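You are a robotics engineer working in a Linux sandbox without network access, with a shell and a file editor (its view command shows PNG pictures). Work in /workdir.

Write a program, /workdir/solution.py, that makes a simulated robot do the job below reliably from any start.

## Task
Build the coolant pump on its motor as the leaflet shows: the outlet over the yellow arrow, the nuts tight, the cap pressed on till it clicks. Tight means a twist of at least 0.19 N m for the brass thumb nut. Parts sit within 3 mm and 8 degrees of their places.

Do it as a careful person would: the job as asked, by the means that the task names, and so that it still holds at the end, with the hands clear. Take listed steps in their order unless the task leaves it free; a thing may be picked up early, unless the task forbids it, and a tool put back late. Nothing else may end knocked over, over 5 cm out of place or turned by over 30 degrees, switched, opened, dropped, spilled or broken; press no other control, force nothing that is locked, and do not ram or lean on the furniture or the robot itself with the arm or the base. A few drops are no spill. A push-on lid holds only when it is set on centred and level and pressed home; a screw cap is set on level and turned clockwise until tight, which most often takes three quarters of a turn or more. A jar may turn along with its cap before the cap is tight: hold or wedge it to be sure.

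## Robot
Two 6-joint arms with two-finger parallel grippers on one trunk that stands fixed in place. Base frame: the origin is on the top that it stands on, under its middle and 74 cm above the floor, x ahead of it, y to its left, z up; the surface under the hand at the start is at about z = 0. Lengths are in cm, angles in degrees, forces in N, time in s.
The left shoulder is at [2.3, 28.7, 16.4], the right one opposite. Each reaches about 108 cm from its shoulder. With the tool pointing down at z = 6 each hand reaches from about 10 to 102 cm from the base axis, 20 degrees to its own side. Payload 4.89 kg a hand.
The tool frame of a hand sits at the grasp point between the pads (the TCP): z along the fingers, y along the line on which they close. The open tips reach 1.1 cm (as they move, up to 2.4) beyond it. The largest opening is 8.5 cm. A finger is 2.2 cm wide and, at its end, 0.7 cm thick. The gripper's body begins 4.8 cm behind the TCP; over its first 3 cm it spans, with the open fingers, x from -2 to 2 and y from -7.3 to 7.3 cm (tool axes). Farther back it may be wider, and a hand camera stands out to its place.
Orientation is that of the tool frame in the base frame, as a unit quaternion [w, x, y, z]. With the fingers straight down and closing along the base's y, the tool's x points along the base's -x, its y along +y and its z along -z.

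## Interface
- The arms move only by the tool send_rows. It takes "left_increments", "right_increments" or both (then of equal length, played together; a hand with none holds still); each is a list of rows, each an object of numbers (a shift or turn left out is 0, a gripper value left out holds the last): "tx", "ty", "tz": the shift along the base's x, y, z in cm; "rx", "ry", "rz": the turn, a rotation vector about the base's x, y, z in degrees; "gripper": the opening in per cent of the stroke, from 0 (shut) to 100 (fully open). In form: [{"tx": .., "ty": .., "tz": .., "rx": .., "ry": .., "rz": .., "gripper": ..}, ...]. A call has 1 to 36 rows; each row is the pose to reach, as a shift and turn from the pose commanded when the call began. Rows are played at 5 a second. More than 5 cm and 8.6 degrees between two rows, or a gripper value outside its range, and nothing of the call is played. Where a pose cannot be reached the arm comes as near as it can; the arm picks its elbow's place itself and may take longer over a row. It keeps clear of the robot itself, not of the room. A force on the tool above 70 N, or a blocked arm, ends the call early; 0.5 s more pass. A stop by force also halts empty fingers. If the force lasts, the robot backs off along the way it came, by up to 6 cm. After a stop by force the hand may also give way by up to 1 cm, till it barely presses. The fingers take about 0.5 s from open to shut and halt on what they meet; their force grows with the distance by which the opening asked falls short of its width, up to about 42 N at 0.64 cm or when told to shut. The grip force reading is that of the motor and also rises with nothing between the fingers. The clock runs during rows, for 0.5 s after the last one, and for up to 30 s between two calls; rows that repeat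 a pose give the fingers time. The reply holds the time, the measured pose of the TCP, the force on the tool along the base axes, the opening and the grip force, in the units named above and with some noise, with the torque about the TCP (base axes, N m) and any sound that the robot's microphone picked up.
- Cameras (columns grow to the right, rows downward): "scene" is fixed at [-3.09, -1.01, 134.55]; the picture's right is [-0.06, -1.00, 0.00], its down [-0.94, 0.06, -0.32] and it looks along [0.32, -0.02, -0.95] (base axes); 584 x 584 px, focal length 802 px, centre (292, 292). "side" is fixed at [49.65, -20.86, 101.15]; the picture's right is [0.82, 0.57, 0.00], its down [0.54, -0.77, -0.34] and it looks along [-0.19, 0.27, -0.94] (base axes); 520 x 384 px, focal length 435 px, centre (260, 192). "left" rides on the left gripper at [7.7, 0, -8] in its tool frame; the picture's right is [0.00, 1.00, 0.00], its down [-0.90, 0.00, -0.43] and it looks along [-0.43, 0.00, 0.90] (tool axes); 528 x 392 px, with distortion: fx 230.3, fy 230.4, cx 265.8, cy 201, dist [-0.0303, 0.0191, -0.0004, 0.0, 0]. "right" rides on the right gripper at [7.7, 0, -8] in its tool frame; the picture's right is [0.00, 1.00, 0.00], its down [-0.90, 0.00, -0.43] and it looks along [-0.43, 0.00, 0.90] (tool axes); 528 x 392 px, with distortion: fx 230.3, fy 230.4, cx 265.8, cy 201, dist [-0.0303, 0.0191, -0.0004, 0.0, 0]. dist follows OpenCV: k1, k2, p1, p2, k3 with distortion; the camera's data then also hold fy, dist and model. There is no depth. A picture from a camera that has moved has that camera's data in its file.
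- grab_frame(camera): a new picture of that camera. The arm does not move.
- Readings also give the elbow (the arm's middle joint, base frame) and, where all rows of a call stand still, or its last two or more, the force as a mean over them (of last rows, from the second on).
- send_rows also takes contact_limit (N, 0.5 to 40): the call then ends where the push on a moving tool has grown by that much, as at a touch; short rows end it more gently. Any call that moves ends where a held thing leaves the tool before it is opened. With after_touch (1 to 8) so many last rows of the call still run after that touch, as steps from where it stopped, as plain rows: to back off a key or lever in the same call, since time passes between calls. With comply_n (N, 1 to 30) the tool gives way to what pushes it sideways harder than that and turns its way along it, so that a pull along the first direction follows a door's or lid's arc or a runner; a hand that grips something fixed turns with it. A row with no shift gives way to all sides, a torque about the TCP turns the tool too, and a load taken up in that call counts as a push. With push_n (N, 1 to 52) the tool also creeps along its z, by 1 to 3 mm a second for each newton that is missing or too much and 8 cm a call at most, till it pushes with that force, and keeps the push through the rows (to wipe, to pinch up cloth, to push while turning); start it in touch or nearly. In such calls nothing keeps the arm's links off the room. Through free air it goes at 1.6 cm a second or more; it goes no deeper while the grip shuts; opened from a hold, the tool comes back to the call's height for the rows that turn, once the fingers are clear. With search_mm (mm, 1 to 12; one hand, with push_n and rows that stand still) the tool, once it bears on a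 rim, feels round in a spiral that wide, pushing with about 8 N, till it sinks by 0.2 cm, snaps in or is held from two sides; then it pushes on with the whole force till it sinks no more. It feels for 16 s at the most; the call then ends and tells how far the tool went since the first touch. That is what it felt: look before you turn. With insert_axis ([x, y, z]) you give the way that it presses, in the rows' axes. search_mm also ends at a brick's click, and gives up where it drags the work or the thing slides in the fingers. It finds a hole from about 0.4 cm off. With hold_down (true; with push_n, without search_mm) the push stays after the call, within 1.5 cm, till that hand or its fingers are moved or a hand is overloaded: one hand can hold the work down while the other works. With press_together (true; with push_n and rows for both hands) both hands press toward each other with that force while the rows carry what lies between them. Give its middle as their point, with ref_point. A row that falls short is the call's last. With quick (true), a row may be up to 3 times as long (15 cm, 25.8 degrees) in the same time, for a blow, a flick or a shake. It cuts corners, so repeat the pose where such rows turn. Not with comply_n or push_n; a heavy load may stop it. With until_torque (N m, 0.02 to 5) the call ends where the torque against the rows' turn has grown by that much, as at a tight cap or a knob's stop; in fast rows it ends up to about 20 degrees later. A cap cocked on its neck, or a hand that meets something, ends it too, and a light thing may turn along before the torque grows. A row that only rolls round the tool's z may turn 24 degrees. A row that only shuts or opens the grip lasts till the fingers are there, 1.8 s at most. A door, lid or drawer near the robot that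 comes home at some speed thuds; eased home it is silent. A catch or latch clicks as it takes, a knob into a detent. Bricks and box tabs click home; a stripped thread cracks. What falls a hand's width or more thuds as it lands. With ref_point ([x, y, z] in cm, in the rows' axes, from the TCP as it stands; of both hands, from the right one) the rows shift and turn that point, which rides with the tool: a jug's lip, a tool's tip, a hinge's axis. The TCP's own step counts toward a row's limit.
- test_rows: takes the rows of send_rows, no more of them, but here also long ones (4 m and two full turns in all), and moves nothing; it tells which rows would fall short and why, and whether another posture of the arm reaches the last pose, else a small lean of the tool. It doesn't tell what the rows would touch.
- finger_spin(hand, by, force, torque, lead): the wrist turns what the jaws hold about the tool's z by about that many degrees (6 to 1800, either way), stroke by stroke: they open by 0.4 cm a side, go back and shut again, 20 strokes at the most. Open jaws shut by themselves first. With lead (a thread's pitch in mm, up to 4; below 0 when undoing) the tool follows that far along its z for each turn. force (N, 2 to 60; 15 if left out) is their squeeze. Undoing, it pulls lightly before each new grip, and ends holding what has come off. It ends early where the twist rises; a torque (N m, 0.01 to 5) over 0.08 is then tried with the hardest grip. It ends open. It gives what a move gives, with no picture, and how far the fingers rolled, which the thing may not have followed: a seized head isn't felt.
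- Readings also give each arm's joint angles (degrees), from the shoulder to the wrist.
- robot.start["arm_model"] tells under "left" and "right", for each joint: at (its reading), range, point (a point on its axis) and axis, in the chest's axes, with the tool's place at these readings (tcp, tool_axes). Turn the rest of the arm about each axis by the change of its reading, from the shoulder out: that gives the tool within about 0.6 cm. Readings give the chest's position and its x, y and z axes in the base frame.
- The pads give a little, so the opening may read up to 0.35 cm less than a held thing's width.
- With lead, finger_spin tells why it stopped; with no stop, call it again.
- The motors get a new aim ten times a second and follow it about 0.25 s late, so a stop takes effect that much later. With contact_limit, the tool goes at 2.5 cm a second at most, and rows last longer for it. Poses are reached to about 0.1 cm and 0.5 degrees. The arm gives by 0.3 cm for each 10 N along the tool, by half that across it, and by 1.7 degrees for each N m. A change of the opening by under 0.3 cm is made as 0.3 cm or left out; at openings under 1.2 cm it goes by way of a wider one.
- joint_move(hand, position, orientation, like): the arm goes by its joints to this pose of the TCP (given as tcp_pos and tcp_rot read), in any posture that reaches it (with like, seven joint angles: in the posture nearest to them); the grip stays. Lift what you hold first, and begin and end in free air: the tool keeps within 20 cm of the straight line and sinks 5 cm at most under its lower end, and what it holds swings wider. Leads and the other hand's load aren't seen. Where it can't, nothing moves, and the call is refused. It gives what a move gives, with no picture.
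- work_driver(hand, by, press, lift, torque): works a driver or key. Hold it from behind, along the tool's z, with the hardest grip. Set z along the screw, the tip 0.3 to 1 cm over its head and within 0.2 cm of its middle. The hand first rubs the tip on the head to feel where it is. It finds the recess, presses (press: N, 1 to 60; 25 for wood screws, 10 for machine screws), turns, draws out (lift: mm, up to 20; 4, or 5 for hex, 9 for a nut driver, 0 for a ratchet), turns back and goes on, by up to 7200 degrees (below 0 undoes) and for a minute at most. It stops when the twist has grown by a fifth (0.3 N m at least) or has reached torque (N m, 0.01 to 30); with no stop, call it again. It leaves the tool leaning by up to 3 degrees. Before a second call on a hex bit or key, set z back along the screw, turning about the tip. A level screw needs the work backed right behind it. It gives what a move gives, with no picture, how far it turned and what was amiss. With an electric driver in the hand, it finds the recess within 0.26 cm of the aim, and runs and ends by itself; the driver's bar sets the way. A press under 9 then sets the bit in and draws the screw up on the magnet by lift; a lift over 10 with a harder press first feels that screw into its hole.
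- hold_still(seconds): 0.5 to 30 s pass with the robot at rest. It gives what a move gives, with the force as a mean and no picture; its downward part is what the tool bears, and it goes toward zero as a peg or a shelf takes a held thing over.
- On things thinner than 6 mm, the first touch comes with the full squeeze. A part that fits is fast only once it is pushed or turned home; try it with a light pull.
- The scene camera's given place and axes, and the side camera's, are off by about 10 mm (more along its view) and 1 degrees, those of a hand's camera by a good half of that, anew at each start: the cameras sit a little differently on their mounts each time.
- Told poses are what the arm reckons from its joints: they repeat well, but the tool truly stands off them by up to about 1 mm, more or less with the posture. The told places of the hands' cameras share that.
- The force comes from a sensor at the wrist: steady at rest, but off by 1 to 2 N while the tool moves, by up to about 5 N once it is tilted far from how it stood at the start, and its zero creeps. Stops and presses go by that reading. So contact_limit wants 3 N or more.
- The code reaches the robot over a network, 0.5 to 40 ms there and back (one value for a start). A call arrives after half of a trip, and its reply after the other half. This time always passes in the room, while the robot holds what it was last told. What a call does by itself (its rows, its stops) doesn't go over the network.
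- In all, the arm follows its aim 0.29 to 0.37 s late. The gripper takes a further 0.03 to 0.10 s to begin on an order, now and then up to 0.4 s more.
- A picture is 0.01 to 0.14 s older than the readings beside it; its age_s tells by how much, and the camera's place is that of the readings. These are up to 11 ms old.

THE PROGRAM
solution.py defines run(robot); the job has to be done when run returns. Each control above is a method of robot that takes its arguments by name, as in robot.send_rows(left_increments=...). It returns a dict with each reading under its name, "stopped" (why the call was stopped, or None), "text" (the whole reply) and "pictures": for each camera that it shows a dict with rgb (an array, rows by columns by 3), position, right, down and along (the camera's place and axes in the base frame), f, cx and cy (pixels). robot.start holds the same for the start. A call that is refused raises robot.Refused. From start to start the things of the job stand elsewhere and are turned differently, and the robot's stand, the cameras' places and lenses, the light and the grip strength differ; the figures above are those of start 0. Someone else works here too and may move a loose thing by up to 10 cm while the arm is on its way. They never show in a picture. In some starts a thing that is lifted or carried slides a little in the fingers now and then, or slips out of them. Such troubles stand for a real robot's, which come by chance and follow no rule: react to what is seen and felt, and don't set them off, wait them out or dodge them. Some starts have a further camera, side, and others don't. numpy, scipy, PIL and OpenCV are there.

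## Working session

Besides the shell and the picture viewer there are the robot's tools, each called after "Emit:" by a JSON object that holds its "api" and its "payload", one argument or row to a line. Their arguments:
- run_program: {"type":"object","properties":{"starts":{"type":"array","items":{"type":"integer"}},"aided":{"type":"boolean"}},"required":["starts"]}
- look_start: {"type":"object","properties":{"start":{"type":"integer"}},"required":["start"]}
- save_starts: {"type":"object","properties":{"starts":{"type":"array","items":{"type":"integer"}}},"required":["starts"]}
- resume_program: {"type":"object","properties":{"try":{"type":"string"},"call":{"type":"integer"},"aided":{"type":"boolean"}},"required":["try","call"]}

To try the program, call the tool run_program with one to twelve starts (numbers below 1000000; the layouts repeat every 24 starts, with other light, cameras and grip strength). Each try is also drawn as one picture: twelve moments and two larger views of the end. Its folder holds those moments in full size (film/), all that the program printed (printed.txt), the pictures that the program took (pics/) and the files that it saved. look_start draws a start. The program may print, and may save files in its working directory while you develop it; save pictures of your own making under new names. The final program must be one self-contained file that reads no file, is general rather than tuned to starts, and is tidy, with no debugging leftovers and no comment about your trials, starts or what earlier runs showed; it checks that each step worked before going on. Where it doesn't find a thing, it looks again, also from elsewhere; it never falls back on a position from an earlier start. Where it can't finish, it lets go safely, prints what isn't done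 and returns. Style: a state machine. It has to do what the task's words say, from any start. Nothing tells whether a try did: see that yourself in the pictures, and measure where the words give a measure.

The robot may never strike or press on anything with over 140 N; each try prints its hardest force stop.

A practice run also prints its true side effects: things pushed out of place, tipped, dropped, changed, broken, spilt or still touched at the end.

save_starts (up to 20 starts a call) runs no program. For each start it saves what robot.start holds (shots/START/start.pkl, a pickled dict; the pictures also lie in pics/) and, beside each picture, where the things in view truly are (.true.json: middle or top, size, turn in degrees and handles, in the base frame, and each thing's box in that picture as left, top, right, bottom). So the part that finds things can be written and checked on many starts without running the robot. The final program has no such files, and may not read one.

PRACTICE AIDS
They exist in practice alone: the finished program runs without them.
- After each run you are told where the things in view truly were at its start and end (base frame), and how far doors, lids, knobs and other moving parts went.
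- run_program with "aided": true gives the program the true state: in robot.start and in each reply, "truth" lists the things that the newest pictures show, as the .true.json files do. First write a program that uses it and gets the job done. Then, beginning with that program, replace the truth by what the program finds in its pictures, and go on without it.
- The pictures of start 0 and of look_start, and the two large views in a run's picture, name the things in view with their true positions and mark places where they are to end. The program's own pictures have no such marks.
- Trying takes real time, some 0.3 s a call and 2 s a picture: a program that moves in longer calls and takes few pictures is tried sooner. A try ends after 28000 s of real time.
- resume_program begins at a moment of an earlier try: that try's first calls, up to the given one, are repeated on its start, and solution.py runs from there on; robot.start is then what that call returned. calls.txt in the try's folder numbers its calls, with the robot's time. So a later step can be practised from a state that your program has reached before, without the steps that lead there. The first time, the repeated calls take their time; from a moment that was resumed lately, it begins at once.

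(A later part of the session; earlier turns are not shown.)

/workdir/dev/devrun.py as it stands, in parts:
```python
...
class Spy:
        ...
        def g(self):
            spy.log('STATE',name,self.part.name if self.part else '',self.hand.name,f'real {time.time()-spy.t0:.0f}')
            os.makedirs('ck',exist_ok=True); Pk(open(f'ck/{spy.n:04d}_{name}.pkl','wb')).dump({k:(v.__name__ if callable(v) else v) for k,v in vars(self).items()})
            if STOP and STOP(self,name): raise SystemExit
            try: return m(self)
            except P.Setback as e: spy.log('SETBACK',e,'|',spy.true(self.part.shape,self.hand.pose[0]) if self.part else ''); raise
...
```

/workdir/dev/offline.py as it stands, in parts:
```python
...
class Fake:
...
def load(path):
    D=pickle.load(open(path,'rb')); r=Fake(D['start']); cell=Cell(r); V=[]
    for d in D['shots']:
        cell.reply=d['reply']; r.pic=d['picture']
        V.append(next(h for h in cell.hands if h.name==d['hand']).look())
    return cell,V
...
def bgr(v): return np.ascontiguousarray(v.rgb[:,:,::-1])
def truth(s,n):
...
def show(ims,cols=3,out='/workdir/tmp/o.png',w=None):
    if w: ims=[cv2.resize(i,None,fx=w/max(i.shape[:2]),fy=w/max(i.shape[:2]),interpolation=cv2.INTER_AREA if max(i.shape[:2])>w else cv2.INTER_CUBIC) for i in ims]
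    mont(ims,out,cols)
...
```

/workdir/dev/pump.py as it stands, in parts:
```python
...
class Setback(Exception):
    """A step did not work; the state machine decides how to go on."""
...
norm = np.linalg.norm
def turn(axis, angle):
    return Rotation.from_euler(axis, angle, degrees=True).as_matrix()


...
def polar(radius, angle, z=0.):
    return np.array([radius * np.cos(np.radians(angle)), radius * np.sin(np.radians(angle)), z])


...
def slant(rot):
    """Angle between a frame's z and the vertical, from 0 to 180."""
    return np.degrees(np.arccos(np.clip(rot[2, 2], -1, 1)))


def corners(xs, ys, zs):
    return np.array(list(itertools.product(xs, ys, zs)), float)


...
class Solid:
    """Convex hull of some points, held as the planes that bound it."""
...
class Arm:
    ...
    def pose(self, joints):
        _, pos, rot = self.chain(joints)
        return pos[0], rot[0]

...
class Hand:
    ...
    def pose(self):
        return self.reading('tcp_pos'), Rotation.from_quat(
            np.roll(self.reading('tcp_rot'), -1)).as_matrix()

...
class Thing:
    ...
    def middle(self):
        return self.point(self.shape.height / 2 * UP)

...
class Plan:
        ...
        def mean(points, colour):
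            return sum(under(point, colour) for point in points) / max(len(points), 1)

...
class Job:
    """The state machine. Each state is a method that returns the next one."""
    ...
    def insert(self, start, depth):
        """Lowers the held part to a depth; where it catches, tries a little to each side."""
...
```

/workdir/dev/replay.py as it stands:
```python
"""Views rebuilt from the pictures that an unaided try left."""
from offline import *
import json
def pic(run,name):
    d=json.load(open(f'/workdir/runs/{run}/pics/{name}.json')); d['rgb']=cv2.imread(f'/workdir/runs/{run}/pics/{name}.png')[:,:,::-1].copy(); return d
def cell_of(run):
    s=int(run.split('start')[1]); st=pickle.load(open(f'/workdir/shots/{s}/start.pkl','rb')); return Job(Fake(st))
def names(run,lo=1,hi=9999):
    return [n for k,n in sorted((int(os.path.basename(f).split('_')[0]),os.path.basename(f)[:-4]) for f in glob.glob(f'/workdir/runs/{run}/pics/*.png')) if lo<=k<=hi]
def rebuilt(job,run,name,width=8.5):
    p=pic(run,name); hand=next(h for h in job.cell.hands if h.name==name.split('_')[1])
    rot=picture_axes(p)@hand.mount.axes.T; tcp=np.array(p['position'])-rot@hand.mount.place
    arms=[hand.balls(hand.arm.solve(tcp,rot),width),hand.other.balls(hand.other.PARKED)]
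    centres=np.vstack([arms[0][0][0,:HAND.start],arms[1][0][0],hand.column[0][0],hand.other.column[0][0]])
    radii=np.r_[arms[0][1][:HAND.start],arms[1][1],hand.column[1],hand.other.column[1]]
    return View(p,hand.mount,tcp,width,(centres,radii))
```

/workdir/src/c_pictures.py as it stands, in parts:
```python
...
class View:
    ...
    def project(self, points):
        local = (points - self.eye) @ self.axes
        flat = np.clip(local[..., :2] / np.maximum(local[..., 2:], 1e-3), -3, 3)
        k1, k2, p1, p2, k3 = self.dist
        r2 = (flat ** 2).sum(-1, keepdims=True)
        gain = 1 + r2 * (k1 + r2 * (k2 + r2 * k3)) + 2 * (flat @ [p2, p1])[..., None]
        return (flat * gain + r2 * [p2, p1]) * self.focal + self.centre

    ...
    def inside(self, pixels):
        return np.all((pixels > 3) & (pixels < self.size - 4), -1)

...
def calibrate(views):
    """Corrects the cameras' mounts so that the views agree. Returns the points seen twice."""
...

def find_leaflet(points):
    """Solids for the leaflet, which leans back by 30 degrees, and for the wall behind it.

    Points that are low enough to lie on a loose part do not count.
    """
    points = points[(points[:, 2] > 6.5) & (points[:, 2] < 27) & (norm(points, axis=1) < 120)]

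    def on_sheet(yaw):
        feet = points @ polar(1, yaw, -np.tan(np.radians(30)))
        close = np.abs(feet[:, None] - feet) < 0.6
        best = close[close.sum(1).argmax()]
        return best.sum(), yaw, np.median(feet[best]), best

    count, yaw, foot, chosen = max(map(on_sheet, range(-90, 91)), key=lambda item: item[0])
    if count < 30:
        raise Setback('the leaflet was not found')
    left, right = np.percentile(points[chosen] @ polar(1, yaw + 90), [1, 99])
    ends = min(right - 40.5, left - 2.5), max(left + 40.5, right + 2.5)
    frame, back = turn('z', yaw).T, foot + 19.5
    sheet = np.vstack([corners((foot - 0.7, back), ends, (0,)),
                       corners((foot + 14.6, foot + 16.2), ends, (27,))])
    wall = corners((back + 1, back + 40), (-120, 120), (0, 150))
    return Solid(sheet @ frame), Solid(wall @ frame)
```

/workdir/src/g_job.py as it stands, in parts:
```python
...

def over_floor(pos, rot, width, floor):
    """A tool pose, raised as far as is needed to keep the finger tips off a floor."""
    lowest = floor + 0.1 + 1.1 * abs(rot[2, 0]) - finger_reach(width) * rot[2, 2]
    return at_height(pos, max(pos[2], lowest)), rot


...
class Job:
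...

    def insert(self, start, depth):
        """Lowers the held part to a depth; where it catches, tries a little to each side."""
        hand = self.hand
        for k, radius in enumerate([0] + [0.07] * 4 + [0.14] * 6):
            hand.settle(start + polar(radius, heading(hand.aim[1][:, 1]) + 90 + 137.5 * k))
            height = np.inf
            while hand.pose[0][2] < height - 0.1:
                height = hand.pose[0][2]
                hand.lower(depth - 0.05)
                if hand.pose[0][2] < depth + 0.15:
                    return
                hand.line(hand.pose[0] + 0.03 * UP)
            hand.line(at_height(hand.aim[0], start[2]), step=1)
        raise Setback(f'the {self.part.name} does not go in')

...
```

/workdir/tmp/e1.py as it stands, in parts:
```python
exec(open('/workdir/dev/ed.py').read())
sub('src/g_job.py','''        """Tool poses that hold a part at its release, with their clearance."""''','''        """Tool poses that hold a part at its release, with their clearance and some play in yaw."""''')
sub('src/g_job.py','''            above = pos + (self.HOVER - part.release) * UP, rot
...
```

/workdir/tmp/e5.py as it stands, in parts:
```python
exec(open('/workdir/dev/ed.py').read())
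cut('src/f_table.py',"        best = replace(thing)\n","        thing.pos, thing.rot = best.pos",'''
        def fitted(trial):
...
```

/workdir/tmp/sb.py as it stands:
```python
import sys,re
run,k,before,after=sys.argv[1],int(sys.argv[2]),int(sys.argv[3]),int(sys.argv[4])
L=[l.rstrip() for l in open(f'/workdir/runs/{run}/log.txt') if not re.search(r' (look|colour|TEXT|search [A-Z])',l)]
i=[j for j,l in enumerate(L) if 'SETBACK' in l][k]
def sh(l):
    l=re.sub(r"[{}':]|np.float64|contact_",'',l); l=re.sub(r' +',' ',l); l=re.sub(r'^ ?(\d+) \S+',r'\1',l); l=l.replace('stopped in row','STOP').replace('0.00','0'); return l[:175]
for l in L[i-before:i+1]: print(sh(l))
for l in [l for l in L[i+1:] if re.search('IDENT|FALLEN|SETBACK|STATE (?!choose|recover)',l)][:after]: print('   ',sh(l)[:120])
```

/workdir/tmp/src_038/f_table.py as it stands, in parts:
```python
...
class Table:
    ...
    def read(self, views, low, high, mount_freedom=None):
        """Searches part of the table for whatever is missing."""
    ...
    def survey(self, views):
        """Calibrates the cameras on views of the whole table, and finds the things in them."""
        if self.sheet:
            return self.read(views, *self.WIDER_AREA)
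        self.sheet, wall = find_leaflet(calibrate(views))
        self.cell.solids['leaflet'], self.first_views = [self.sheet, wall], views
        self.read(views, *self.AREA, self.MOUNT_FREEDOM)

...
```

View /workdir/tmp/o.png

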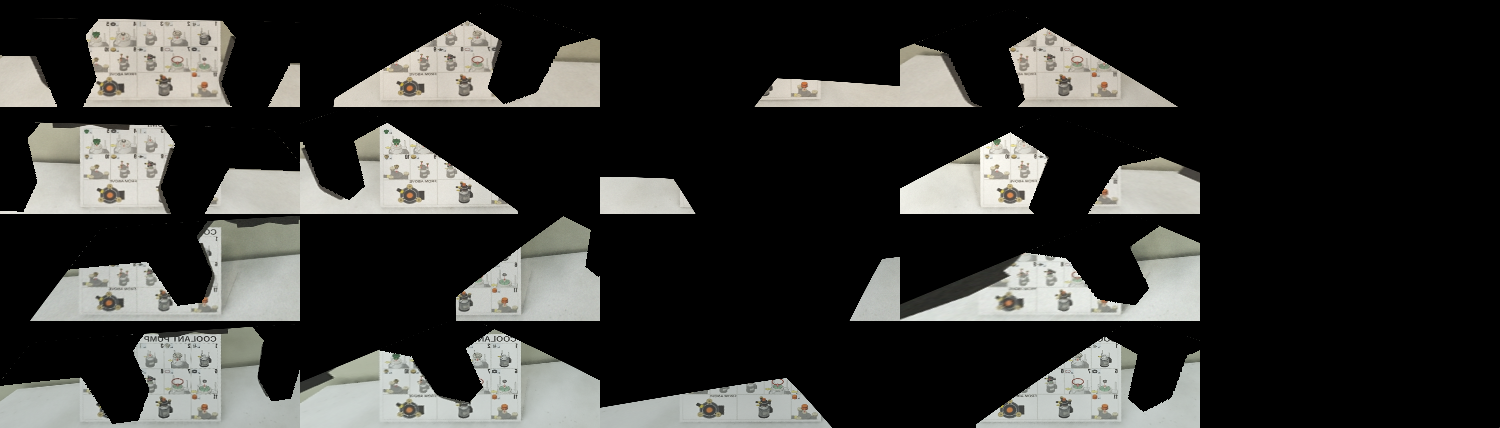

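```bash
cd /workdir; cp tmp/src_038/c_pictures.py src/c_pictures.py; python3 - <<'E'
p='src/c_pictures.py'
s=open(p).read()
i=s.index('def find_leaflet(points):')
s=s[:i]+'''def most_printed(views, plane, width):
    """The middle of the so many columns of a grid of points on which the views show most print."""
    ink, seen = 0, 0
    for view in views:
        pixels = np.float32(view.project(plane))
        grey, robot = (cv2.remap(np.float32(image), pixels, None, cv2.INTER_LINEAR)
                       for image in (view.logs[..., 1], view.robot_mask))
        free = ndimage.binary_erosion(view.inside(pixels) & (robot == 0))
        ink += (free * np.clip(np.abs(np.gradient(grey, axis=1)), 0.015, 0.05)).sum(0)
        seen += free.sum(0)
    excess = (ink - seen * ink.sum() / seen.sum()) / (seen + len(plane) / 2)
    return np.convolve(excess, np.ones(width), 'same').argmax()


def find_leaflet(views, points):
    """Solids for the leaflet, 42 cm wide and leaning back by 30 degrees, and the wall behind it."""
    points = points[(points[:, 2] > 2) & (points[:, 2] < 27) & (norm(points, axis=1) < 120)]
    lean = np.tan(np.radians(30))

    def on_sheet(yaw):
        feet = points @ polar(1, yaw, -lean)
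        close = np.abs(feet[:, None] - feet) < 0.6
        best = close[close.sum(1).argmax()]
        return best.sum(), yaw, np.median(feet[best]), best

    count, yaw, foot, chosen = max(map(on_sheet, range(-90, 91)), key=lambda item: item[0])
    if count < 30:
        raise Setback('the leaflet was not found')
    frame, back = turn('z', yaw).T, foot + 19.5
    across = np.median(points[chosen] @ frame[1]) + np.arange(-42, 42, 0.25)
    plane = np.array([[(foot + lean * z, y, z) for y in across] for z in np.arange(1, 26, 0.25)])
    ends = across[most_printed(views, plane @ frame, 4 * 42)] + np.array([-23, 23])
    sheet = np.vstack([corners((foot - 0.7, back), ends, (0,)),
                       corners((foot + 14.6, foot + 16.2), ends, (27,))])
    wall = corners((back + 1, back + 40), (-120, 120), (0, 150))
    return Solid(sheet @ frame), Solid(wall @ frame)
'''
open(p,'w').write(s)
p='src/f_table.py'
s=open(p).read()
s=s.replace("find_leaflet(calibrate(views))","find_leaflet(views, calibrate(views))")
open(p,'w').write(s)
E
sh dev/build.sh
cat > tmp/t2.py <<'E'
import sys; sys.path.insert(0,'/workdir/dev')
from replay import *
no=int(sys.argv[1])
runs=sorted(glob.glob('/workdir/runs/03[0-9]_start*')+glob.glob('/workdir/runs/04*_start*'))
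os.makedirs('tmp/lf',exist_ok=True)
for r in runs[no::2]:
    run=os.path.basename(r); s=int(run.split('start')[1])
    job=Job(Fake(pickle.load(open(f'/workdir/shots/{s%24}/start.pkl','rb'))))
    try:
        V=[v for v in (rebuilt(job,run,n) for n in names(run,1,56)) if v.tcp[2]>38][:10]
        assert len(V)>5
        f=f'tmp/lf/{run}.pkl'
        if os.path.exists(f):
            P,E=pickle.load(open(f,'rb'))
            for h,e in zip(job.cell.hands,E): h.mount.error=e
        else: P=calibrate(V); pickle.dump((P,[h.mount.error for h in job.cell.hands]),open(f,'wb'))
    except Exception as e: continue
    p,a=truth(s%24,'leaflet')[0]; yaw=a+90; mid=p@polar(1,yaw+90); foot=p@polar(1,yaw)-9.4
    try: sheet,_=find_leaflet(V,P)
    except Setback: print(run,'NOT FOUND'); continue
    q=sheet.points; l=q@polar(1,yaw+90)-mid
    print(f'{s%24:02d}/{run[1:3]}:{l[4:6].mean():.1f}',flush=True)
E
(python3 tmp/t2.py 0 > tmp/a.txt 2>&1 & python3 tmp/t2.py 1 > tmp/b.txt 2>&1; wait); cat tmp/a.txt tmp/b.txt | sort | tr '\n' ' '
```

```text
00/31:0.3 00/34:1.0 00/38:0.2 01/34:0.0 01/36:-0.2 01/38:-0.4 02/30:-0.1 02/34:-0.5 02/37:-0.5 02/38:-0.4 03/31:-0.5 03/34:0.8 03/37:-0.5 03/38:-0.1 03/39:-0.3 04/34:0.7 04/37:1.8 04/38:1.8 05/30:0.9 05/34:0.9 05/37:0.6 05/38:0.8 06/31:1.0 06/34:0.6 06/38:0.9 06/39:1.0 07/30:1.4 07/34:1.8 07/38:1.2 08/31:1.8 08/35:1.1 09/30:-0.4 09/35:-0.1 09/36:-0.2 09/37:-0.1 10/35:-0.4 11/31:-0.4 11/35:-0.4 12/30:0.8 12/32:0.8 13/35:0.8 13/36:0.6 14/35:1.7 14/36:0.5 15/35:0.6 16/35:0.8 17/30:0.7 17/32:0.4 18/31:1.6 18/32:0.7 18/36:1.7 19/30:0.5 19/32:0.5 20/31:-0.7 20/32:-0.2 20/33:-0.6 20/36:0.1 20/37:0.1 21/32:0.7 21/33:0.7 21/36:0.7 21/37:0.9 22/30:0.8 22/32:0.9 23/31:0.9 23/32:1.7 23/36:1.3 23/37:1.4 
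```

```bash
cd /workdir; python3 - <<'E'
p='src/g_job.py'
s=open(p).read()
old=s[s.index('    def insert(self, start, depth):'):s.index('        for k, radius in enumerate([0] + [0.07]')]
new='''    def insert(self, start, depth):
        """Lowers the held part to a depth; where it catches, tries a little to each side.

        The corner of a leaning finger may meet the pump sooner; the part then drops the rest.
        """
        hand = self.hand
        deep_enough = depth + 0.15 + corner_drop(hand.aim[1])
'''
s=s.replace(old,new)
s=s.replace("if hand.pose[0][2] < depth + 0.15:","if hand.pose[0][2] < deep_enough:")
s=s.replace('''def over_floor(pos, rot, width, floor):''','''def corner_drop(rot):
    """How much lower the corner of a finger tip is than its middle."""
    return 1.1 * abs(rot[2, 0])


def over_floor(pos, rot, width, floor):''')
s=s.replace("lowest = floor + 0.1 + 1.1 * abs(rot[2, 0]) - finger","lowest = floor + 0.1 + corner_drop(rot) - finger")
open(p,'w').write(s)
E
sh dev/build.sh
cat > solution.py <<'E'
import sys; sys.path.insert(0,'/workdir/dev')
import devrun, pump as P, numpy as np
def run(robot):
    g0=P.Job.grips
    want=24 if robot.start['left_tcp_pos'][0]*100%2<1 else 36
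    print('pitch',want)
    def grips(self,part):
        all_=list(g0(self,part))
        if part.tried or part.shape is P.SEAL and want>24: return all_
        return [g for g in all_ if abs(180-P.slant(g[1][1])-want)<3]
    P.Job.grips=grips
    devrun.STOP=lambda job,name: name=='press_cap'
    devrun.run(robot)
E
```

```text
(no output)
```

Emit:
{"api": "run_program", "payload": {
  "starts": [6,16,17,7],
  "aided": true
}}

```text
start 6: the program ran to its end; ended at 977 s after 732 calls; force stops 0; side effects: none; picture: runs/041_start6/film.png
truly, at the start (base frame, cm): pump motor middle [21.4, -7.9, 8.9], turned 85.0 degrees; white rear casing middle [39.2, 45.4, 2.1], turned 36.0 degrees; ceramic spindle middle [22.3, 29.8, 3.4], turned -90.0 degrees; carbon thrust ring middle [20.3, 25.3, 1.7], turned -90.0 degrees; carbon thrust ring middle [24.5, 25.3, 1.7], turned -90.0 degrees; green impeller middle [51.3, 23.3, 1.5], turned 171.0 degrees; red casing seal middle [22.3, 18.8, 1.6], turned -90.0 degrees; black front casing middle [15.0, -22.9, 2.3], turned 18.0 degrees; brass inlet strainer middle [7.3, 4.9, 1.1], turned 50.0 degrees; brass thumb nut middle [33.5, -12.2, 0.8], turned 131.0 degrees; brass thumb nut middle [30.0, -37.1, 0.8], turned 41.0 degrees; brass thumb nut middle [35.0, -3.8, 0.8], turned -3.0 degrees; orange inlet cap middle [27.3, -23.5, 0.9], turned -40.0 degrees; pump leaflet middle [62.5, -5.6, 13.3], turned -88.0 degrees
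truly, at the end (base frame, cm): pump motor middle [21.4, -7.9, 8.9], turned 84.0 degrees; white rear casing middle [22.0, -7.4, 11.5], turned 40.0 degrees; green impeller middle [22.0, -7.5, 12.7], turned -153.0 degrees; red casing seal middle [21.9, -7.4, 13.3], turned -139.0 degrees; black front casing middle [20.9, -6.7, 15.8], turned 84.0 degrees; brass inlet strainer middle [22.0, -7.4, 17.7], turned 36.0 degrees; brass thumb nut middle [23.8, -11.5, 16.8], turned 104.0 degrees; brass thumb nut middle [17.5, -6.9, 16.8], turned 28.0 degrees; brass thumb nut middle [24.6, -3.7, 16.8], turned -37.0 degrees; orange inlet cap middle [21.9, -7.4, 18.3], turned -16.0 degrees; pump parts board middle [22.3, 25.8, 1.1], turned -90.0 degrees; pump leaflet middle [62.5, -5.6, 13.3], turned -88.0 degrees
pitch 36
Setback: stopped in row 4 (right hand): the held thing left the tool; the commanded pose is now the measured one.
Setback: the spindle is not where it was.
Setback: the fingers met something at the front casing.

start 16: the program ran to its end; ended at 911 s after 745 calls; force stops 0; side effects: none; picture: runs/041_start16/film.png
truly, at the start (base frame, cm): pump motor middle [25.6, -9.0, 8.9], turned 39.0 degrees; white rear casing middle [8.9, -11.7, 2.1], turned -36.0 degrees; ceramic spindle middle [12.6, 9.3, 3.4], turned -44.0 degrees; carbon thrust ring middle [14.5, 4.8, 1.7], turned -44.0 degrees; carbon thrust ring middle [17.4, 7.8, 1.7], turned -44.0 degrees; green impeller middle [14.5, -5.8, 1.5], turned 178.0 degrees; red casing seal middle [20.6, 1.7, 1.6], turned -44.0 degrees; black front casing middle [34.7, -23.7, 2.3], turned -120.0 degrees; brass inlet strainer middle [27.2, 8.8, 1.1], turned 70.0 degrees; brass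 thumb nut middle [38.4, -6.6, 0.8], turned -9.0 degrees; brass thumb nut middle [64.8, -21.4, 0.8], turned -50.0 degrees; brass thumb nut middle [35.9, -35.8, 0.8], turned -151.0 degrees; orange inlet cap middle [51.0, -21.0, 0.9], turned -169.0 degrees; pump leaflet middle [52.3, 3.0, 13.3], turned -45.0 degrees; pump parts board middle [15.5, 6.5, 1.1], turned -44.0 degrees
truly, at the end (base frame, cm): pump motor middle [25.6, -9.0, 8.9], turned 39.0 degrees; white rear casing middle [26.4, -9.1, 11.6], turned -162.0 degrees; ceramic spindle middle [26.5, -9.2, 12.7], turned -103.0 degrees; carbon thrust ring middle [26.6, -9.2, 14.5], turned -14.0 degrees; carbon thrust ring middle [26.5, -9.2, 11.0], turned -82.0 degrees; green impeller middle [26.5, -9.2, 12.7], turned -170.0 degrees; red casing seal middle [26.4, -9.1, 13.3], turned -32.0 degrees; black front casing middle [26.2, -7.7, 15.8], turned 39.0 degrees; brass inlet strainer middle [27.2, 8.8, 1.1], turned 70.0 degrees; brass thumb nut middle [38.4, -6.6, 0.8], turned -9.0 degrees; brass thumb nut middle [64.8, -21.4, 0.8], turned -50.0 degrees; brass thumb nut middle [35.9, -35.8, 0.8], turned -151.0 degrees; orange inlet cap middle [51.0, -21.0, 0.9], turned -169.0 degrees
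pitch 24
Setback: the impeller is not between the fingers.
Setback: the pump is not where it was.
Setback: not found: motor.
Setback: not found: motor.
Setback: not found: motor.
Setback: not found: motor.
Setback: not found: motor.
Setback: not found: motor.
Setback: not found: motor.
Setback: not found: motor.
Not done: the front casing is not fitted.
Not done: the thumb nut 1 is not fitted.
Not done: the thumb nut 2 is not fitted.
Not done: the thumb nut 3 is not fitted.
Not done: the strainer is not fitted.
Not done: the cap is not fitted.

start 17: the program ran to its end; ended at 1032 s after 786 calls; force stops 0; side effects: none; picture: runs/041_start17/film.png
truly, at the start (base frame, cm): pump motor middle [29.6, -16.4, 8.9], turned 133.0 degrees; white rear casing middle [-6.2, -8.2, 2.1], turned 121.0 degrees; ceramic spindle middle [9.6, 7.8, 3.4], turned -36.0 degrees; carbon thrust ring middle [12.1, 3.6, 1.7], turned -36.0 degrees; carbon thrust ring middle [14.5, 7.0, 1.7], turned -36.0 degrees; green impeller middle [21.4, 21.4, 1.5], turned -136.0 degrees; red casing seal middle [18.5, 1.4, 1.6], turned -36.0 degrees; black front casing middle [38.6, -27.8, 2.3], turned 7.0 degrees; brass inlet strainer middle [33.6, -3.3, 1.1], turned -30.0 degrees; brass thumb nut middle [55.7, -29.9, 0.8], turned 85.0 degrees; brass thumb nut middle [26.9, -5.6, 0.8], turned -122.0 degrees; brass thumb nut middle [31.6, -44.4, 0.8], turned 159.0 degrees; orange inlet cap middle [45.8, -16.5, 0.9], turned 178.0 degrees; pump leaflet middle [50.9, 9.7, 13.3], turned -34.0 degrees
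truly, at the end (base frame, cm): pump motor middle [30.5, -16.4, 8.9], turned 137.0 degrees; white rear casing middle [30.3, -15.7, 11.5], turned 26.0 degrees; ceramic spindle middle [30.3, -15.7, 12.7], turned -44.0 degrees; carbon thrust ring middle [30.4, -15.7, 14.4], turned -39.0 degrees; carbon thrust ring middle [30.4, -15.7, 10.9], turned -1.0 degrees; green impeller middle [30.4, -15.7, 12.7], turned 166.0 degrees; red casing seal middle [30.4, -15.7, 13.3], turned -58.0 degrees; black front casing middle [29.1, -16.1, 15.8], turned 137.0 degrees; brass inlet strainer middle [30.4, -15.7, 17.7], turned -43.0 degrees; brass thumb nut middle [29.1, -11.3, 16.8], turned 103.0 degrees; brass thumb nut middle [27.3, -18.9, 16.8], turned -150.0 degrees; brass thumb nut middle [34.7, -16.7, 16.8], turned -158.0 degrees; orange inlet cap middle [30.4, -15.7, 18.3], turned -165.0 degrees; pump leaflet middle [50.9, 9.7, 13.3], turned -34.0 degrees; pump parts board middle [12.8, 5.5, 1.1], turned -36.0 degrees
pitch 36
Setback: the rear casing is not between the fingers.
Setback: the fingers met something at the front casing.
Setback: the pump is not where it was.

start 7: the program ran to its end; ended at 992 s after 731 calls; force stops 0; side effects: none; picture: runs/041_start7/film.png
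truly, at the start (base frame, cm): pump motor middle [20.3, -10.1, 8.9], turned 170.0 degrees; white rear casing middle [6.7, -14.2, 2.1], turned 137.0 degrees; ceramic spindle middle [7.2, 11.5, 3.4], turned -50.0 degrees; carbon thrust ring middle [8.6, 6.8, 1.7], turned -50.0 degrees; carbon thrust ring middle [11.8, 9.5, 1.7], turned -50.0 degrees; green impeller middle [9.8, 25.9, 1.5], turned -3.0 degrees; red casing seal middle [14.3, 3.1, 1.6], turned -50.0 degrees; black front casing middle [14.5, -28.9, 2.3], turned 114.0 degrees; brass inlet strainer middle [28.8, 16.9, 1.1], turned -36.0 degrees; brass thumb nut middle [56.3, -22.6, 0.8], turned 91.0 degrees; brass thumb nut middle [33.5, -20.0, 0.8], turned 2.0 degrees; brass thumb nut middle [28.8, -2.0, 0.8], turned -5.0 degrees; orange inlet cap middle [34.1, -6.7, 0.9], turned -15.0 degrees; pump leaflet middle [55.3, 0.7, 13.3], turned -47.0 degrees
truly, at the end (base frame, cm): pump motor middle [20.9, -9.9, 8.9], turned 172.0 degrees; white rear casing middle [20.4, -9.3, 11.5], turned -99.0 degrees; ceramic spindle middle [20.4, -9.4, 12.7], turned -35.0 degrees; carbon thrust ring middle [20.4, -9.4, 14.4], turned -140.0 degrees; carbon thrust ring middle [20.3, -9.4, 10.9], turned -84.0 degrees; green impeller middle [20.4, -9.4, 12.7], turned -31.0 degrees; red casing seal middle [20.4, -9.4, 13.3], turned 0.0 degrees; black front casing middle [19.6, -10.4, 15.8], turned 172.0 degrees; brass inlet strainer middle [20.5, -9.3, 17.7], turned -61.0 degrees; brass thumb nut middle [16.9, -6.6, 16.8], turned 128.0 degrees; brass thumb nut middle [24.6, -7.6, 16.8], turned 11.0 degrees; brass thumb nut middle [19.8, -13.8, 16.8], turned -37.0 degrees; orange inlet cap middle [20.4, -9.3, 18.3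], turned 37.0 degrees; pump parts board middle [9.8, 8.5, 1.1], turned -50.0 degrees; pump leaflet middle [55.3, 0.7, 13.3], turned -47.0 degrees
pitch 24
Setback: not found: thumb nut 3.
```

```bash
cd /workdir; python3 tmp/sb.py 041_start16 1 22 0; grep -n "search PUMP" runs/041_start16/log.txt | cut -c1-100; grep "fit PUMP" runs/041_start16/log.txt | awk '{printf "%s:%s ",$1,$7}'
```

```text
302 > r 3 tz -1.41 limit 6 [25.27 -9.40 23.77] F [0 -0.90 -1.20] Tz 0.06 w 2.20 g 44.10
303 fit PUMP 1v q 0.63 [26.31 -8.99 0] moved [0.03 0.01 0] yaw 68.83 tilt 0 true 26.45 -9.02 z[0.0, 17.8] yaw 69 tilt 0
303 fit FRONT 1v q 0.32 [26.28 -8.99 18.60] moved [0.04 0.02 0.01] yaw 53.90 tilt 0.65 true 26.38 -9.00 z[18.5, 23.2] yaw 69 tilt 1
303 fit FRONT 1v q 0.31 [26.21 -9.03 18.59] moved [-0.03 -0.02 -0] yaw 55.40 tilt 0.53 true 26.38 -9.00 z[18.5, 23.2] yaw 69 tilt 1
303 fit FRONT 1v q 0.33 [26.28 -8.99 18.60] moved [0.04 0.02 0.01] yaw 60.68 tilt 0.49 true 26.38 -9.00 z[18.5, 23.2] yaw 69 tilt 1
303 fit FRONT 1v q 0.33 [26.28 -9.00 18.60] moved [0.05 0.01 0.01] yaw 63.78 tilt 0.56 true 26.38 -9.00 z[18.5, 23.2] yaw 69 tilt 1
303 fit FRONT 1v q 0.54 [26.27 -8.99 18.60] moved [0.03 0.02 0.01] yaw 68.95 tilt 0.44 true 26.38 -9.00 z[18.5, 23.2] yaw 69 tilt 1
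303 fit FRONT 1v q 0.33 [26.29 -9.00 18.60] moved [0.05 0.01 0] yaw 74.63 tilt 0.54 true 26.38 -9.00 z[18.5, 23.2] yaw 69 tilt 1
303 fit FRONT 1v q 0.35 [26.29 -9.00 18.60] moved [0.05 0.01 0] yaw 77.56 tilt 0.69 true 26.38 -9.00 z[18.5, 23.2] yaw 69 tilt 1
303 fit FRONT 1v q 0.31 [26.21 -9.04 18.59] moved [-0.03 -0.03 -0.01] yaw 81.08 tilt 0.57 true 26.38 -9.00 z[18.5, 23.2] yaw 69 tilt 1
303 fit FRONT 1v q 0.30 [26.28 -9.00 18.60] moved [0.04 0.02 0] yaw 83.57 tilt 0.52 true 26.38 -9.00 z[18.5, 23.2] yaw 69 tilt 1
304 > r 1 tx 0.02, ty 0.01, rx -0.32, ry 0.3, rz 0.17 [25.27 -9.40 23.77] F [-0.30 -0.90 -1.10] Tz 0.06 w 2.20 g 44.80
305 > r 1 tz -0.4 limit 6 [25.27 -9.38 23.35] F [0.10 -1.20 -2.00] Tz 0.09 w 2.20 g 44.40
306 > r 1 [25.27 -9.38 23.33] F [-0.20 -1.00 -1.50] Tz 0.07 w 2.20 g 45.00
307 > r 1 tx 0.06, ty 0.01, tz 0.04 [25.36 -9.44 23.40] F [-0.50 -0.60 -1.30] Tz 0.03 w 2.20 g 45.10
308 > r 1 tx -0.03, ty 0.07, tz -0.03 [25.33 -9.31 23.41] F [-0.40 -0.20 -1.10] Tz 0.01 w 2.20 g 45.00
309 > r 16 tz -4.77 limit 6.0 [25.36 -9.33 18.74] F [-0.90 -1.00 -0.10] Tz 0.02 w 2.20 g 44.80 STOP 16 (right hand) the force on the tool change
310 > r 1 gripper 35.29 [25.36 -9.33 18.74] F [-1.00 -0.80 -0.20] Tz 0.03 w 3.00 g 0
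311 > r 3 tz 4.46 [25.36 -9.34 23.21] F [-1.00 -1.10 -1.40] Tz 0.04 w 3.00 g 0.10
311 STATE check front casing right real 638
312 fit PUMP 1v q 0.50 [26.38 -8.97 0] moved [0.07 0.03 0] yaw 69.49 tilt 0 true 26.45 -9.02 z[0.0, 17.8] yaw 69 tilt 0
312 fit PUMP 1v q 0.37 [25.50 -9.43 0] moved [0.06 0.13 0] yaw 69.06 tilt 0 true 26.45 -9.02 z[0.0, 17.8] yaw 69 tilt 0
312 SETBACK the pump is not where it was | true 26.48 -8.90 z[13.5, 18.1] yaw 69 tilt 0
34:  44   39.2   search PUMP 0.68@26.5,-9.0/0
66:  48   60.2   search PUMP 0.68@26.4,-8.9/0
84:  60   69.4   search PUMP 0.71@26.4,-8.9/0
150: 106  133.7   search PUMP 0.48@26.4,-8.9/0
324: 216  272.3   search PUMP 0.55@26.4,-8.9/0
371: 241  299.9   search PUMP 0.49@26.4,-8.9/0
387: 250  309.9   search PUMP 0.59@26.3,-8.9/0
395: 253  314.4   search PUMP 0.69@26.3,-8.8/0
420: 265  327.2   search PUMP 0.43@26.1,-8.9/0
429: 268  331.5   search PUMP 0.46@26.2,-8.9/0
452: 281  343.6   search PUMP 0.68@26.3,-8.9/0
463: 287  351.8   search PUMP 0.69@26.5,-8.9/0
532: 312  381.9   search PUMP 0.30@25.4,-9.6/0
557: 329  400.6   search PUMP 0.29@26.6,-9.1/0
592: 373  447.2   search PUMP 0.30@26.5,-9.0/0
608: 389  475.0   search PUMP 0.26@28.0,-7.7/0
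633: 420  511.4   search PUMP 0.29@26.5,-9.0/0
650: 436  536.5   search PUMP 0.30@26.6,-8.9/0
684: 479  581.9   search PUMP 0.30@26.2,-8.8/0
700: 495  613.6   search PUMP 0.23@26.3,-9.1/0
729: 531  650.5   search PUMP 0.27@26.2,-9.0/0
745: 547  676.5   search PUMP 0.24@25.9,-9.6/0
780: 591  720.0   search PUMP 0.27@26.5,-9.0/0
796: 607  748.3   search PUMP 0.28@27.3,-7.6/0
820: 637  780.3   search PUMP 0.29@26.5,-9.0/0
836: 653  803.0   search PUMP 0.27@26.2,-8.8/0
871: 697  849.8   search PUMP 0.29@26.8,-9.2/0
884: 709  871.6   search PUMP 0.20@21.6,-11.4/0
913: 745  911.1   search PUMP 0.28@26.8,-10.5/0
44:0.59 48:0.44 48:0.44 52:0.53 56:0.60 60:0.48 60:0.48 60:0.54 103:0.56 106:0.46 106:0.46 113:0.57 126:0.50 129:0.51 138:0.56 152:0.64 155:0.61 164:0.60 186:0.57 213:0.50 216:0.46 216:0.46 225:0.56 238:0.54 241:0.46 241:0.46 250:0.43 250:0.43 253:0.46 253:0.46 265:0.48 265:0.50 268:0.46 268:0.23 277:0.61 281:0.45 281:0.45 287:0.46 287:0.39 300:0.56 303:0.63 312:0.50 312:0.37 329:0.18 329:0.25 329:0.26 329:0.22 
```

```bash
cd /workdir; python3 tmp/sb.py 041_start17 2 8 3; echo;  python3 tmp/sb.py 041_start16 0 6 2; echo; python3 tmp/sb.py 041_start17 0 6 2; echo; grep -v "look\|colour\| > " runs/041_start7/log.txt | sed -n 1,36p | grep -i "nut\|strainer\|SETB" | cut -c1-170
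```

```text
470 > r 15 tz -0.09, rz -315.0 until_torque 0.09 [33.86 -16.97 19.04] F [2.80 -2.70 1.40] Tz 0 w 2.41 g 30.70
471 > r 15 tz 0.09, rz 315.0 [33.72 -16.85 19.09] F [-1.00 0.60 1.50] Tz -0.01 w 3.27 g 0.10
472 fit PUMP 1v q 0.39 [29.82 -15.75 0] moved [0.13 -0.16 0] yaw 164.13 tilt 0 true 29.94 -15.65 z[0.0, 17.8] yaw 164 tilt 0
472 fit PUMP 1v q 0.13 [35.34 -16.98 0] moved [-0.08 -0.06 0] yaw -175.36 tilt 0 true 29.94 -15.65 z[0.0, 17.8] yaw 164 tilt 0
473 > r 15 tz -0.09, rz -315.0 until_torque 0.09 [33.92 -16.97 19.23] F [3.60 -4.40 5.60] Tz 0 w 2.41 g 30.80
474 > r 15 tz 0.09, rz 315.0 [33.73 -16.82 19.17] F [-0.90 0.80 1.90] Tz 0.01 w 3.27 g 0
475 fit PUMP 1v q 0.23 [29.92 -15.79 0] moved [0.11 -0.04 0] yaw 164.08 tilt 0 true 30.30 -15.65 z[0.0, 17.8] yaw 167 tilt 0
475 fit PUMP 1v q 0.09 [36.00 -17.24 0] moved [0.01 -0.02 0] yaw 166.85 tilt 0 true 30.30 -15.65 z[0.0, 17.8] yaw 167 tilt 0
475 SETBACK the pump is not where it was | true 33.60 -3.30 z[0.0, 2.1] yaw -30 tilt 0
    476 STATE search strainer right real 1067
    492 STATE run_down strainer right real 1084
    590 STATE tighten strainer right real 1822

164 STATE pick impeller right real 305
166 > r 11 tx -12.51, ty 3.81, tz -12.7, rx 0.27, ry -0.06, rz 51.34 [14.77 -4.77 10.47] F [-1.10 1.70 0.90] Tz 0.08 w 5.60 g 0
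167 fit IMPELLER 1v q 0.74 [14.50 -5.67 0] moved [-0.08 0.02 0] yaw 0 tilt 0 true 14.50 -5.80 z[0.0, 3.0] yaw 178 tilt 0
168 > r 1 tx -0.08, ty 0.02 [14.79 -4.76 10.49] F [-0.90 1.60 1.10] Tz 0.08 w 5.60 g 0
169 > r 14 tz -6.86 limit 8 [14.73 -4.77 3.64] F [-0.60 2.10 1.10] Tz 0.07 w 5.60 g 0.20
170 fit IMPELLER 1v q 0 [14.50 -5.67 0] moved [0 0 0] yaw 0 tilt 0 true 10.30 -1.50 z[0.0, 3.0] yaw 179 tilt 0
170 SETBACK the impeller is not between the fingers | true 10.30 -1.50 z[0.0, 3.0] yaw 179 tilt 0
    171 STATE search impeller right real 317
    186 FALLEN impeller 0.72 10,-1/1.86*(.84-.01)

113 > l 9 rz -211.2 [29.57 -15.61 23.52] F [-0.30 0 -0.10] Tz -0.02 w 5.05 g 0
115 > l 8 tx -13.51, ty -5.52, tz -13.0, rz 0.05 [16.04 -21.15 10.49] F [-0.50 0 0.80] Tz 0 w 7.13 g 0.10
116 fit REAR 1v q 0.48 [16.00 -21.17 0] moved [-0.02 -0.04 0] yaw 0 tilt 0 true 16.00 -21.10 z[0.0, 4.1] yaw -29 tilt 0
117 > l 1 tx -0.02, ty -0.04 [16.05 -21.13 10.51] F [-0.50 -0.10 0.80] Tz 0 w 7.13 g 0.10
118 > l 11 tz -5.48 limit 8 [16.05 -21.16 4.99] F [-0.40 -0.30 0.50] Tz 0.01 w 7.13 g 0.10
119 fit REAR 1v q 0.01 [16.11 -21.24 0] moved [0.11 -0.07 0] yaw 0 tilt 0 true 10.40 -28.30 z[0.0, 4.1] yaw -37 tilt 0
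119 SETBACK the rear casing is not between the fingers | true 10.40 -28.30 z[0.0, 4.1] yaw -37 tilt 0
    120 STATE search rear casing left real 201
    135 FALLEN rear casing 0.45 10,-28/1.80*(.57-.00) 0.05 12,-3/61.56*(.11-.03)

  44   38.7   search NUT 0.73@28.8,17.0/0 0.62@55.8,-22.2/0 0.59@28.8,-2.0/0 0.54@33.5,-20.0/0 0.33@-12.5,43.0/0 0.21@6.2,61.8/0
  44   38.7   fit NUT 10v q 0.46 [28.88 16.95 0.00] moved [0.13 -0.05 0.00] yaw 0.00 tilt 0.00 true 28.80 -2.00 z[0.0, 1.5] yaw -5 tilt 0
  44   38.7   fit NUT 10v q 0.36 [55.65 -22.32 0.00] moved [-0.10 -0.07 0.00] yaw 0.00 tilt 0.00 true 56.30 -22.60 z[0.0, 1.5] yaw 91 tilt 0
  44   38.7   fit NUT 10v q 0.76 [28.73 -2.07 0.00] moved [-0.02 -0.07 0.00] yaw -0.00 tilt 0.00 true 28.80 -2.00 z[0.0, 1.5] yaw -5 tilt 0
  44   38.7   fit NUT 10v q 0.69 [33.43 -20.06 0.00] moved [-0.07 -0.06 0.00] yaw -0.00 tilt 0.00 true 33.50 -20.00 z[0.0, 1.5] yaw 2 tilt 0
  44   38.7   fit NUT 10v q 0.19 [-12.88 44.03 0.00] moved [-0.38 1.03 0.00] yaw -0.00 tilt 0.00 true 28.80 -2.00 z[0.0, 1.5] yaw -5 tilt 0
  44   38.7   search STRAINER 0.85@28.8,16.8/0 0.71@55.8,-22.5/0 0.64@33.2,-19.8/0 0.64@28.8,-2.0/0 0.32@-12.2,42.0/0 0.36@54.8,-21.8/0
  44   38.7   fit STRAINER 10v q 0.75 [28.81 16.86 0.00] moved [0.06 0.11 0.00] yaw -0.00 tilt 0.00 true 28.80 16.90 z[0.0, 2.1] yaw -36 tilt 0
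  44   38.7   fit STRAINER 10v q 0.38 [55.50 -22.50 0.00] moved [-0.25 -0.00 0.00] yaw 0.00 tilt 0.00 true 28.80 16.90 z[0.0, 2.1] yaw -36 tilt 0
  44   38.7   fit STRAINER 10v q 0.37 [33.35 -20.00 0.00] moved [0.10 -0.25 0.00] yaw 0.00 tilt 0.00 true 28.80 16.90 z[0.0, 2.1] yaw -36 tilt 0
  44   38.7   fit STRAINER 10v q 0.28 [28.67 -1.96 0.00] moved [-0.08 0.04 0.00] yaw 0.00 tilt 0.00 true 28.80 16.90 z[0.0, 2.1] yaw -36 tilt 0
  44   38.7   fit STRAINER 10v q 0.34 [55.13 -21.92 0.00] moved [0.38 -0.17 0.00] yaw 0.00 tilt 0.00 true 28.80 16.90 z[0.0, 2.1] yaw -36 tilt 0
  44   38.7 SETBACK not found: thumb nut 3 | 
  59   65.1 FALLEN thumb nut 3 0.07 39,4/75:.58*(.29-.28) 0.02 -12,-33/54:.27*(.13-.08)
 103  110.8 FALLEN thumb nut 3 0.27 56,-23/42:.77*(.73-.64) 0.10 79,-11/54:.34*(.44-.21)
```

```bash
cd /workdir; grep "colour PUMP" runs/041_start16/log.txt | awk '{printf "%s:%s ",$1,$5}'; echo; cat src/d_shapes.py; python3 - <<'E'
import sys; sys.path.insert(0,'/workdir/dev')
from offline import *
show([bgr(view('041_start16',312)),bgr(view('041_start16',287)),bgr(view('041_start17',475))],3)
E
```

```text
48:0.96 48:0.96 52:0.89 56:0.92 60:0.96 60:0.96 103:0.94 106:0.86 106:0.86 113:0.93 126:0.93 129:0.94 138:0.93 186:0.96 213:0.99 216:0.95 216:0.95 225:0.98 238:0.98 241:0.96 241:0.96 250:0.97 250:0.97 253:0.94 253:0.94 265:0.76 265:0.78 268:0.84 281:0.83 281:0.82 287:0.90 287:0.90 300:0.61 312:0.27 312:0.24 329:0.13 


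# ---------------------------------------------------------------- shapes of the things

def tube(inner, outer, low, high, colour=None, at=(0., 0.)):
    return at_height(at, 0), inner, outer, low, high, colour


def slab(outline, low, high, colour=None, yaw=0.):
    """A convex prism; its outline runs counter-clockwise."""
    return np.array([(x, y, 0.) for x, y in outline]) @ turn('z', yaw).T, low, high, colour


def bar(start, end, half):
    return (start, -half), (end, -half), (end, half), (start, half)


class Shape:
    """Upright tubes and slabs, with the origin at the foot.

    The first tube is the main one. rests are the tilts at which it can lie after a fall, and
    contrast is the step in colour from which one of its edges counts in full.
    """

    def __init__(self, tubes, slabs=(), lone=False, rests=(), contrast=16):
        self.tubes, self.slabs, self.lone, self.rests = list(tubes), list(slabs), lone, (0, *rests)
        self.contrast = contrast
        self.blocks = [Solid(np.vstack([0.98 * outline + 0.02 * outline.mean(0) + z * UP
                                        for z in (low, high - 0.02)]))
                       for outline, low, high, _ in slabs]
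        self.hulls = [drum(at, outer, low, high) for at, _, outer, low, high, _ in tubes]
        self.hulls += [block.points for block in self.blocks]
        self.height = max(hull[:, 2].max() for hull in self.hulls)
        self.radius = max(norm(hull[:, :2], axis=1).max() for hull in self.hulls)
        self.round = not slabs and not any(at.any() for at, *_ in tubes)
        rims, feet, spots = [], [], []
        for at, inner, outer, low, high, colour in tubes:
            rims += self.circle(at, outer, high) + self.circle(at, inner, high)
            feet += self.circle(at, outer, low) + self.circle(at, inner, low)
            for share, (z, normal) in itertools.product(
                    (0.3, 0.7) if outer - inner > 1 else (0.5,), ((high, UP), (low, -UP))):
                ring = self.circle(at, inner + share * (outer - inner), z)[::3]
                spots += [(point, normal, colour) for point, _ in ring]
            for z in np.linspace(low, high, int(high - low) + 3)[1:-1]:
                spots += [(point, np.cross(way, UP), colour)
                          for point, way in self.circle(at, outer, z)[::2]]
        for outline, _, high, colour in slabs:
            for a, b in zip(outline, np.roll(outline, -1, 0)):
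                count = int(np.clip(3 * norm(b - a), 3, 20))
                points = a + (b - a) * (np.arange(count)[:, None] + 0.5) / count + high * UP
                rims += [(point, (b - a) / norm(b - a)) for point in points]
                middle = outline.mean(0) + high * UP
                spots += [(0.6 * point + 0.4 * middle, UP, colour) for point in points]
        self.rims, self.edges = np.array(rims), np.array(rims + feet)
        self.spots = [np.array(column) for column in zip(*(spot for spot in spots if spot[2]))]

    @staticmethod
    def circle(at, radius, z):
        count = int(np.clip(26 * radius, 12, 60)) if radius else 0
        return [(at + polar(radius, a, z), polar(1, a + 90))
                for a in np.linspace(0, 360, count, endpoint=False)]

    def hides(self, points, eye):
        """Which points it hides from an eye; all in its own frame."""
        rays = eye - points
        hidden = np.zeros(len(points), bool)
        climb = np.where(np.abs(rays[:, 2]) < 1e-6, 1e-6, rays[:, 2])
        for at, inner, outer, low, high, _ in self.tubes:
            ends = np.sort([(z - points[:, 2]) / climb for z in (low + 0.02, high - 0.02)], 0)
            first, last = np.maximum(ends[0], 0), np.minimum(ends[1], 1)
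            flat, drift = (points - at)[:, :2], rays[:, :2]
            nearest = np.clip(-(flat * drift).sum(1) / ((drift ** 2).sum(1) + 1e-9), first, last)
            least, *outmost = (norm(flat + t[:, None] * drift, axis=1)
                               for t in (nearest, first, last))
            hidden |= (first < last) & (least < outer - 0.02) & (
                np.maximum(*outmost) > (inner + 0.02 if inner else -1))
        for block in self.blocks:
            hidden |= block.hides(points, eye)
        return hidden

    def outline(self, eye):
        """Points and tangents of the edges and flanks that an eye sees."""
        edges = [self.edges]
        for at, _, outer, low, high, _ in self.tubes:
            away = (eye - at)[:2]
            half = np.degrees(np.arccos(min(1., outer / max(norm(away), 1e-6))))
            heights = np.linspace(low, high, int(min(5 * (high - low), 14)) + 2)[1:-1]
            edges += [[(at + polar(outer, heading(away) + sign * half, z), UP)]
                      for sign in (-1, 1) for z in heights]
        edges = np.vstack(edges)
        return edges[~self.hides(edges[:, 0], eye)].transpose(1, 0, 2)

    def swatches(self, eye):
        """Points of the coloured faces that look toward an eye, and their colours."""
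        points, normals, colours = self.spots
        rays = eye - points
        seen = ((rays * normals).sum(1) > 0.55 * norm(rays, axis=1)) & ~self.hides(points, eye)
        return points[seen], colours[seen]


LUGS = (60, 180, 300)
STUDS = [polar(4.5, angle) for angle in LUGS]
MOTOR = Shape(
    [tube(1.83, 3.1, 11.6, 12.5, 'light'), tube(0, 4.2, 0, 8.8), tube(1.83, 2.9, 8.8, 11.6)]
    + [tube(0, 0.29, 12.5, 17.8, at=stud) for stud in STUDS],
    [slab(bar(2.9, 5.27, 0.77), 11.6, 12.5, 'light', angle) for angle in LUGS]
    + [slab(((4.4, -1.09), (6.04, 0), (4.4, 1.09)), 11.3, 11.48, 'yellow'),
       slab(bar(3, 4.45, 0.52), 11.3, 11.48, 'yellow')])
TERMINAL_BOX = corners((3.6, 6.15), (-2.3, 2.3), (2.4, 7.4)) @ turn('z', 150).T
REAR = Shape([tube(1.46, 2.9, 3, 3.52, 'light'), tube(2.21, 2.4, 3.52, 4.1),
              tube(1.46, 1.71, 0, 3), tube(0.5, 0.78, 0.3, 0.92), tube(0, 1.71, 0, 0.3)],
             rests=(68, 180))
SPINDLE = Shape([tube(0, 0.4, 0, 5.6, 'light')], rests=(90,), contrast=8)
RING = Shape([tube(0.46, 0.92, 0, 0.5, 'dark')], lone=True, rests=(90,))
IMPELLER = Shape([tube(0.44, 2.1, 2.05, 2.19, 'green'), tube(0.44, 0.8, 2.19, 3),
                  tube(0.44, 1.32, 0, 2.05)], lone=True, rests=(69, 148, 180))
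SEAL = Shape([tube(2.44, 2.83, 0.14, 0.26, 'red')], lone=True)
FRONT = Shape([tube(0.7, 2.86, 0, 2.6, 'dark'), tube(0.76, 1.07, 2.6, 4.6, 'dark')]
              + [tube(0.34, 0.766, 0, 2.6, 'dark', stud) for stud in STUDS],
              [slab(bar(3.5, 4.8, 0.81), 0.6, 1.5, 'yellow'), slab(bar(4.8, 6.3, 0.7), 0.6, 1.5)])
NUT = Shape([tube(0.3, 1.2, 0.5, 1.5, 'brass'), tube(0.3, 0.7, 0, 0.5, 'brass')], lone=True,
            rests=(45, 90, 180))
STRAINER = Shape([tube(0.6, 1.03, 1.28, 2.1, 'brass'), tube(0, 0.62, 0, 2.1)], lone=True,
                 rests=(72, 90, 180))
CAP = Shape([tube(0, 1.38, 0.04, 1.75, 'orange'), tube(1.12, 1.45, 0, 0.08)], lone=True,
            rests=(86, 180))
BOARD = Shape([tube(0.4, 0.9, 0.45, 2.1, at=(-4, 0)), tube(0.75, 1.1, 0.45, 1.2, at=(-8.3, 0))],
              [slab(bar(-11, 11, 4), 0, 0.45, 'blue')])
BOARD_TOP, RAIL_TOP = 0.6, 1.4
HOLDERS = (BOARD.hulls[:2] + [drum((0.5, y), 0.55, 0.45, 1.9) for y in (-2.1, 2.1)]
           + [corners((x - 0.25, x + 0.25), (-3.3, 3.3), (0.45, RAIL_TOP)) for x in (5.2, 8.8)])


def assembly(pieces):
    """One shape made of others, each with its foot at some point."""
    return Shape([(at + at_height(foot, 0), inner, outer, low + foot[2], high + foot[2], colour)
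                  for shape, foot in pieces for at, inner, outer, low, high, colour in shape.tubes],
                 [(outline + at_height(foot, 0), low + foot[2], high + foot[2], colour)
                  for shape, foot in pieces for outline, low, high, colour in shape.slabs])


@dataclass(eq=False)
class Thing:
    """A shape at a pose."""
    shape: Shape
    pos: np.ndarray
    rot: np.ndarray = field(default_factory=lambda: np.eye(3))

    @property
    def yaw(self):
        return heading(self.rot[:, 0])

    @property
    def tilt(self):
        return slant(self.rot)

    @property
    def middle(self):
        return self.point(self.shape.height / 2 * UP)

    @property
    def waist(self):
        """The middle of its main tube."""
        return self.point(np.mean(self.shape.tubes[0][3:5]) * UP)

    def turned(self, yaw):
        """The same thing, turned about the vertical through its waist."""
        rot = turn('z', yaw)
        return Thing(self.shape, self.waist + rot @ (self.pos - self.waist), rot @ self.rot)

    def lies_like(self, other):
        lever = max(self.shape.radius, self.shape.height / 2)
        return max(norm(self.middle - other.middle), lever * norm((self.rot - other.rot)[:, 2])) < 0.33

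    def point(self, local):
        return self.pos + local @ self.rot.T

    def local(self, point):
        return (point - self.pos) @ self.rot

    def hides(self, points, eye):
        return self.shape.hides(self.local(points), self.local(eye))

    def hull(self):
        return self.point(np.vstack(self.shape.hulls))

    def seen_from(self, pos, rot):
        """The same thing, in the frame of a tool at this pose."""
        return Thing(self.shape, (self.pos - pos) @ rot, rot.T @ self.rot)

    def carried(self, pos, rot):
        """Where a thing that is given in the tool's frame is, with the tool at this pose."""
        return Thing(self.shape, pos + rot @ self.pos, rot @ self.rot)

    def tool_for(self, pos, rot):
        """The pose of the tool that brings a thing, given in the tool's frame, to this pose."""
        return pos - rot @ self.rot.T @ self.pos, rot @ self.rot.T


def resting(shape, tilt):
    """A shape that rests on the floor at a tilt, with its middle over the origin."""
    thing = Thing(shape, 0 * UP, turn('y', tilt))
    if tilt:
        thing.pos = -at_height(thing.middle, thing.hull()[:, 2].min())
    return thing
```

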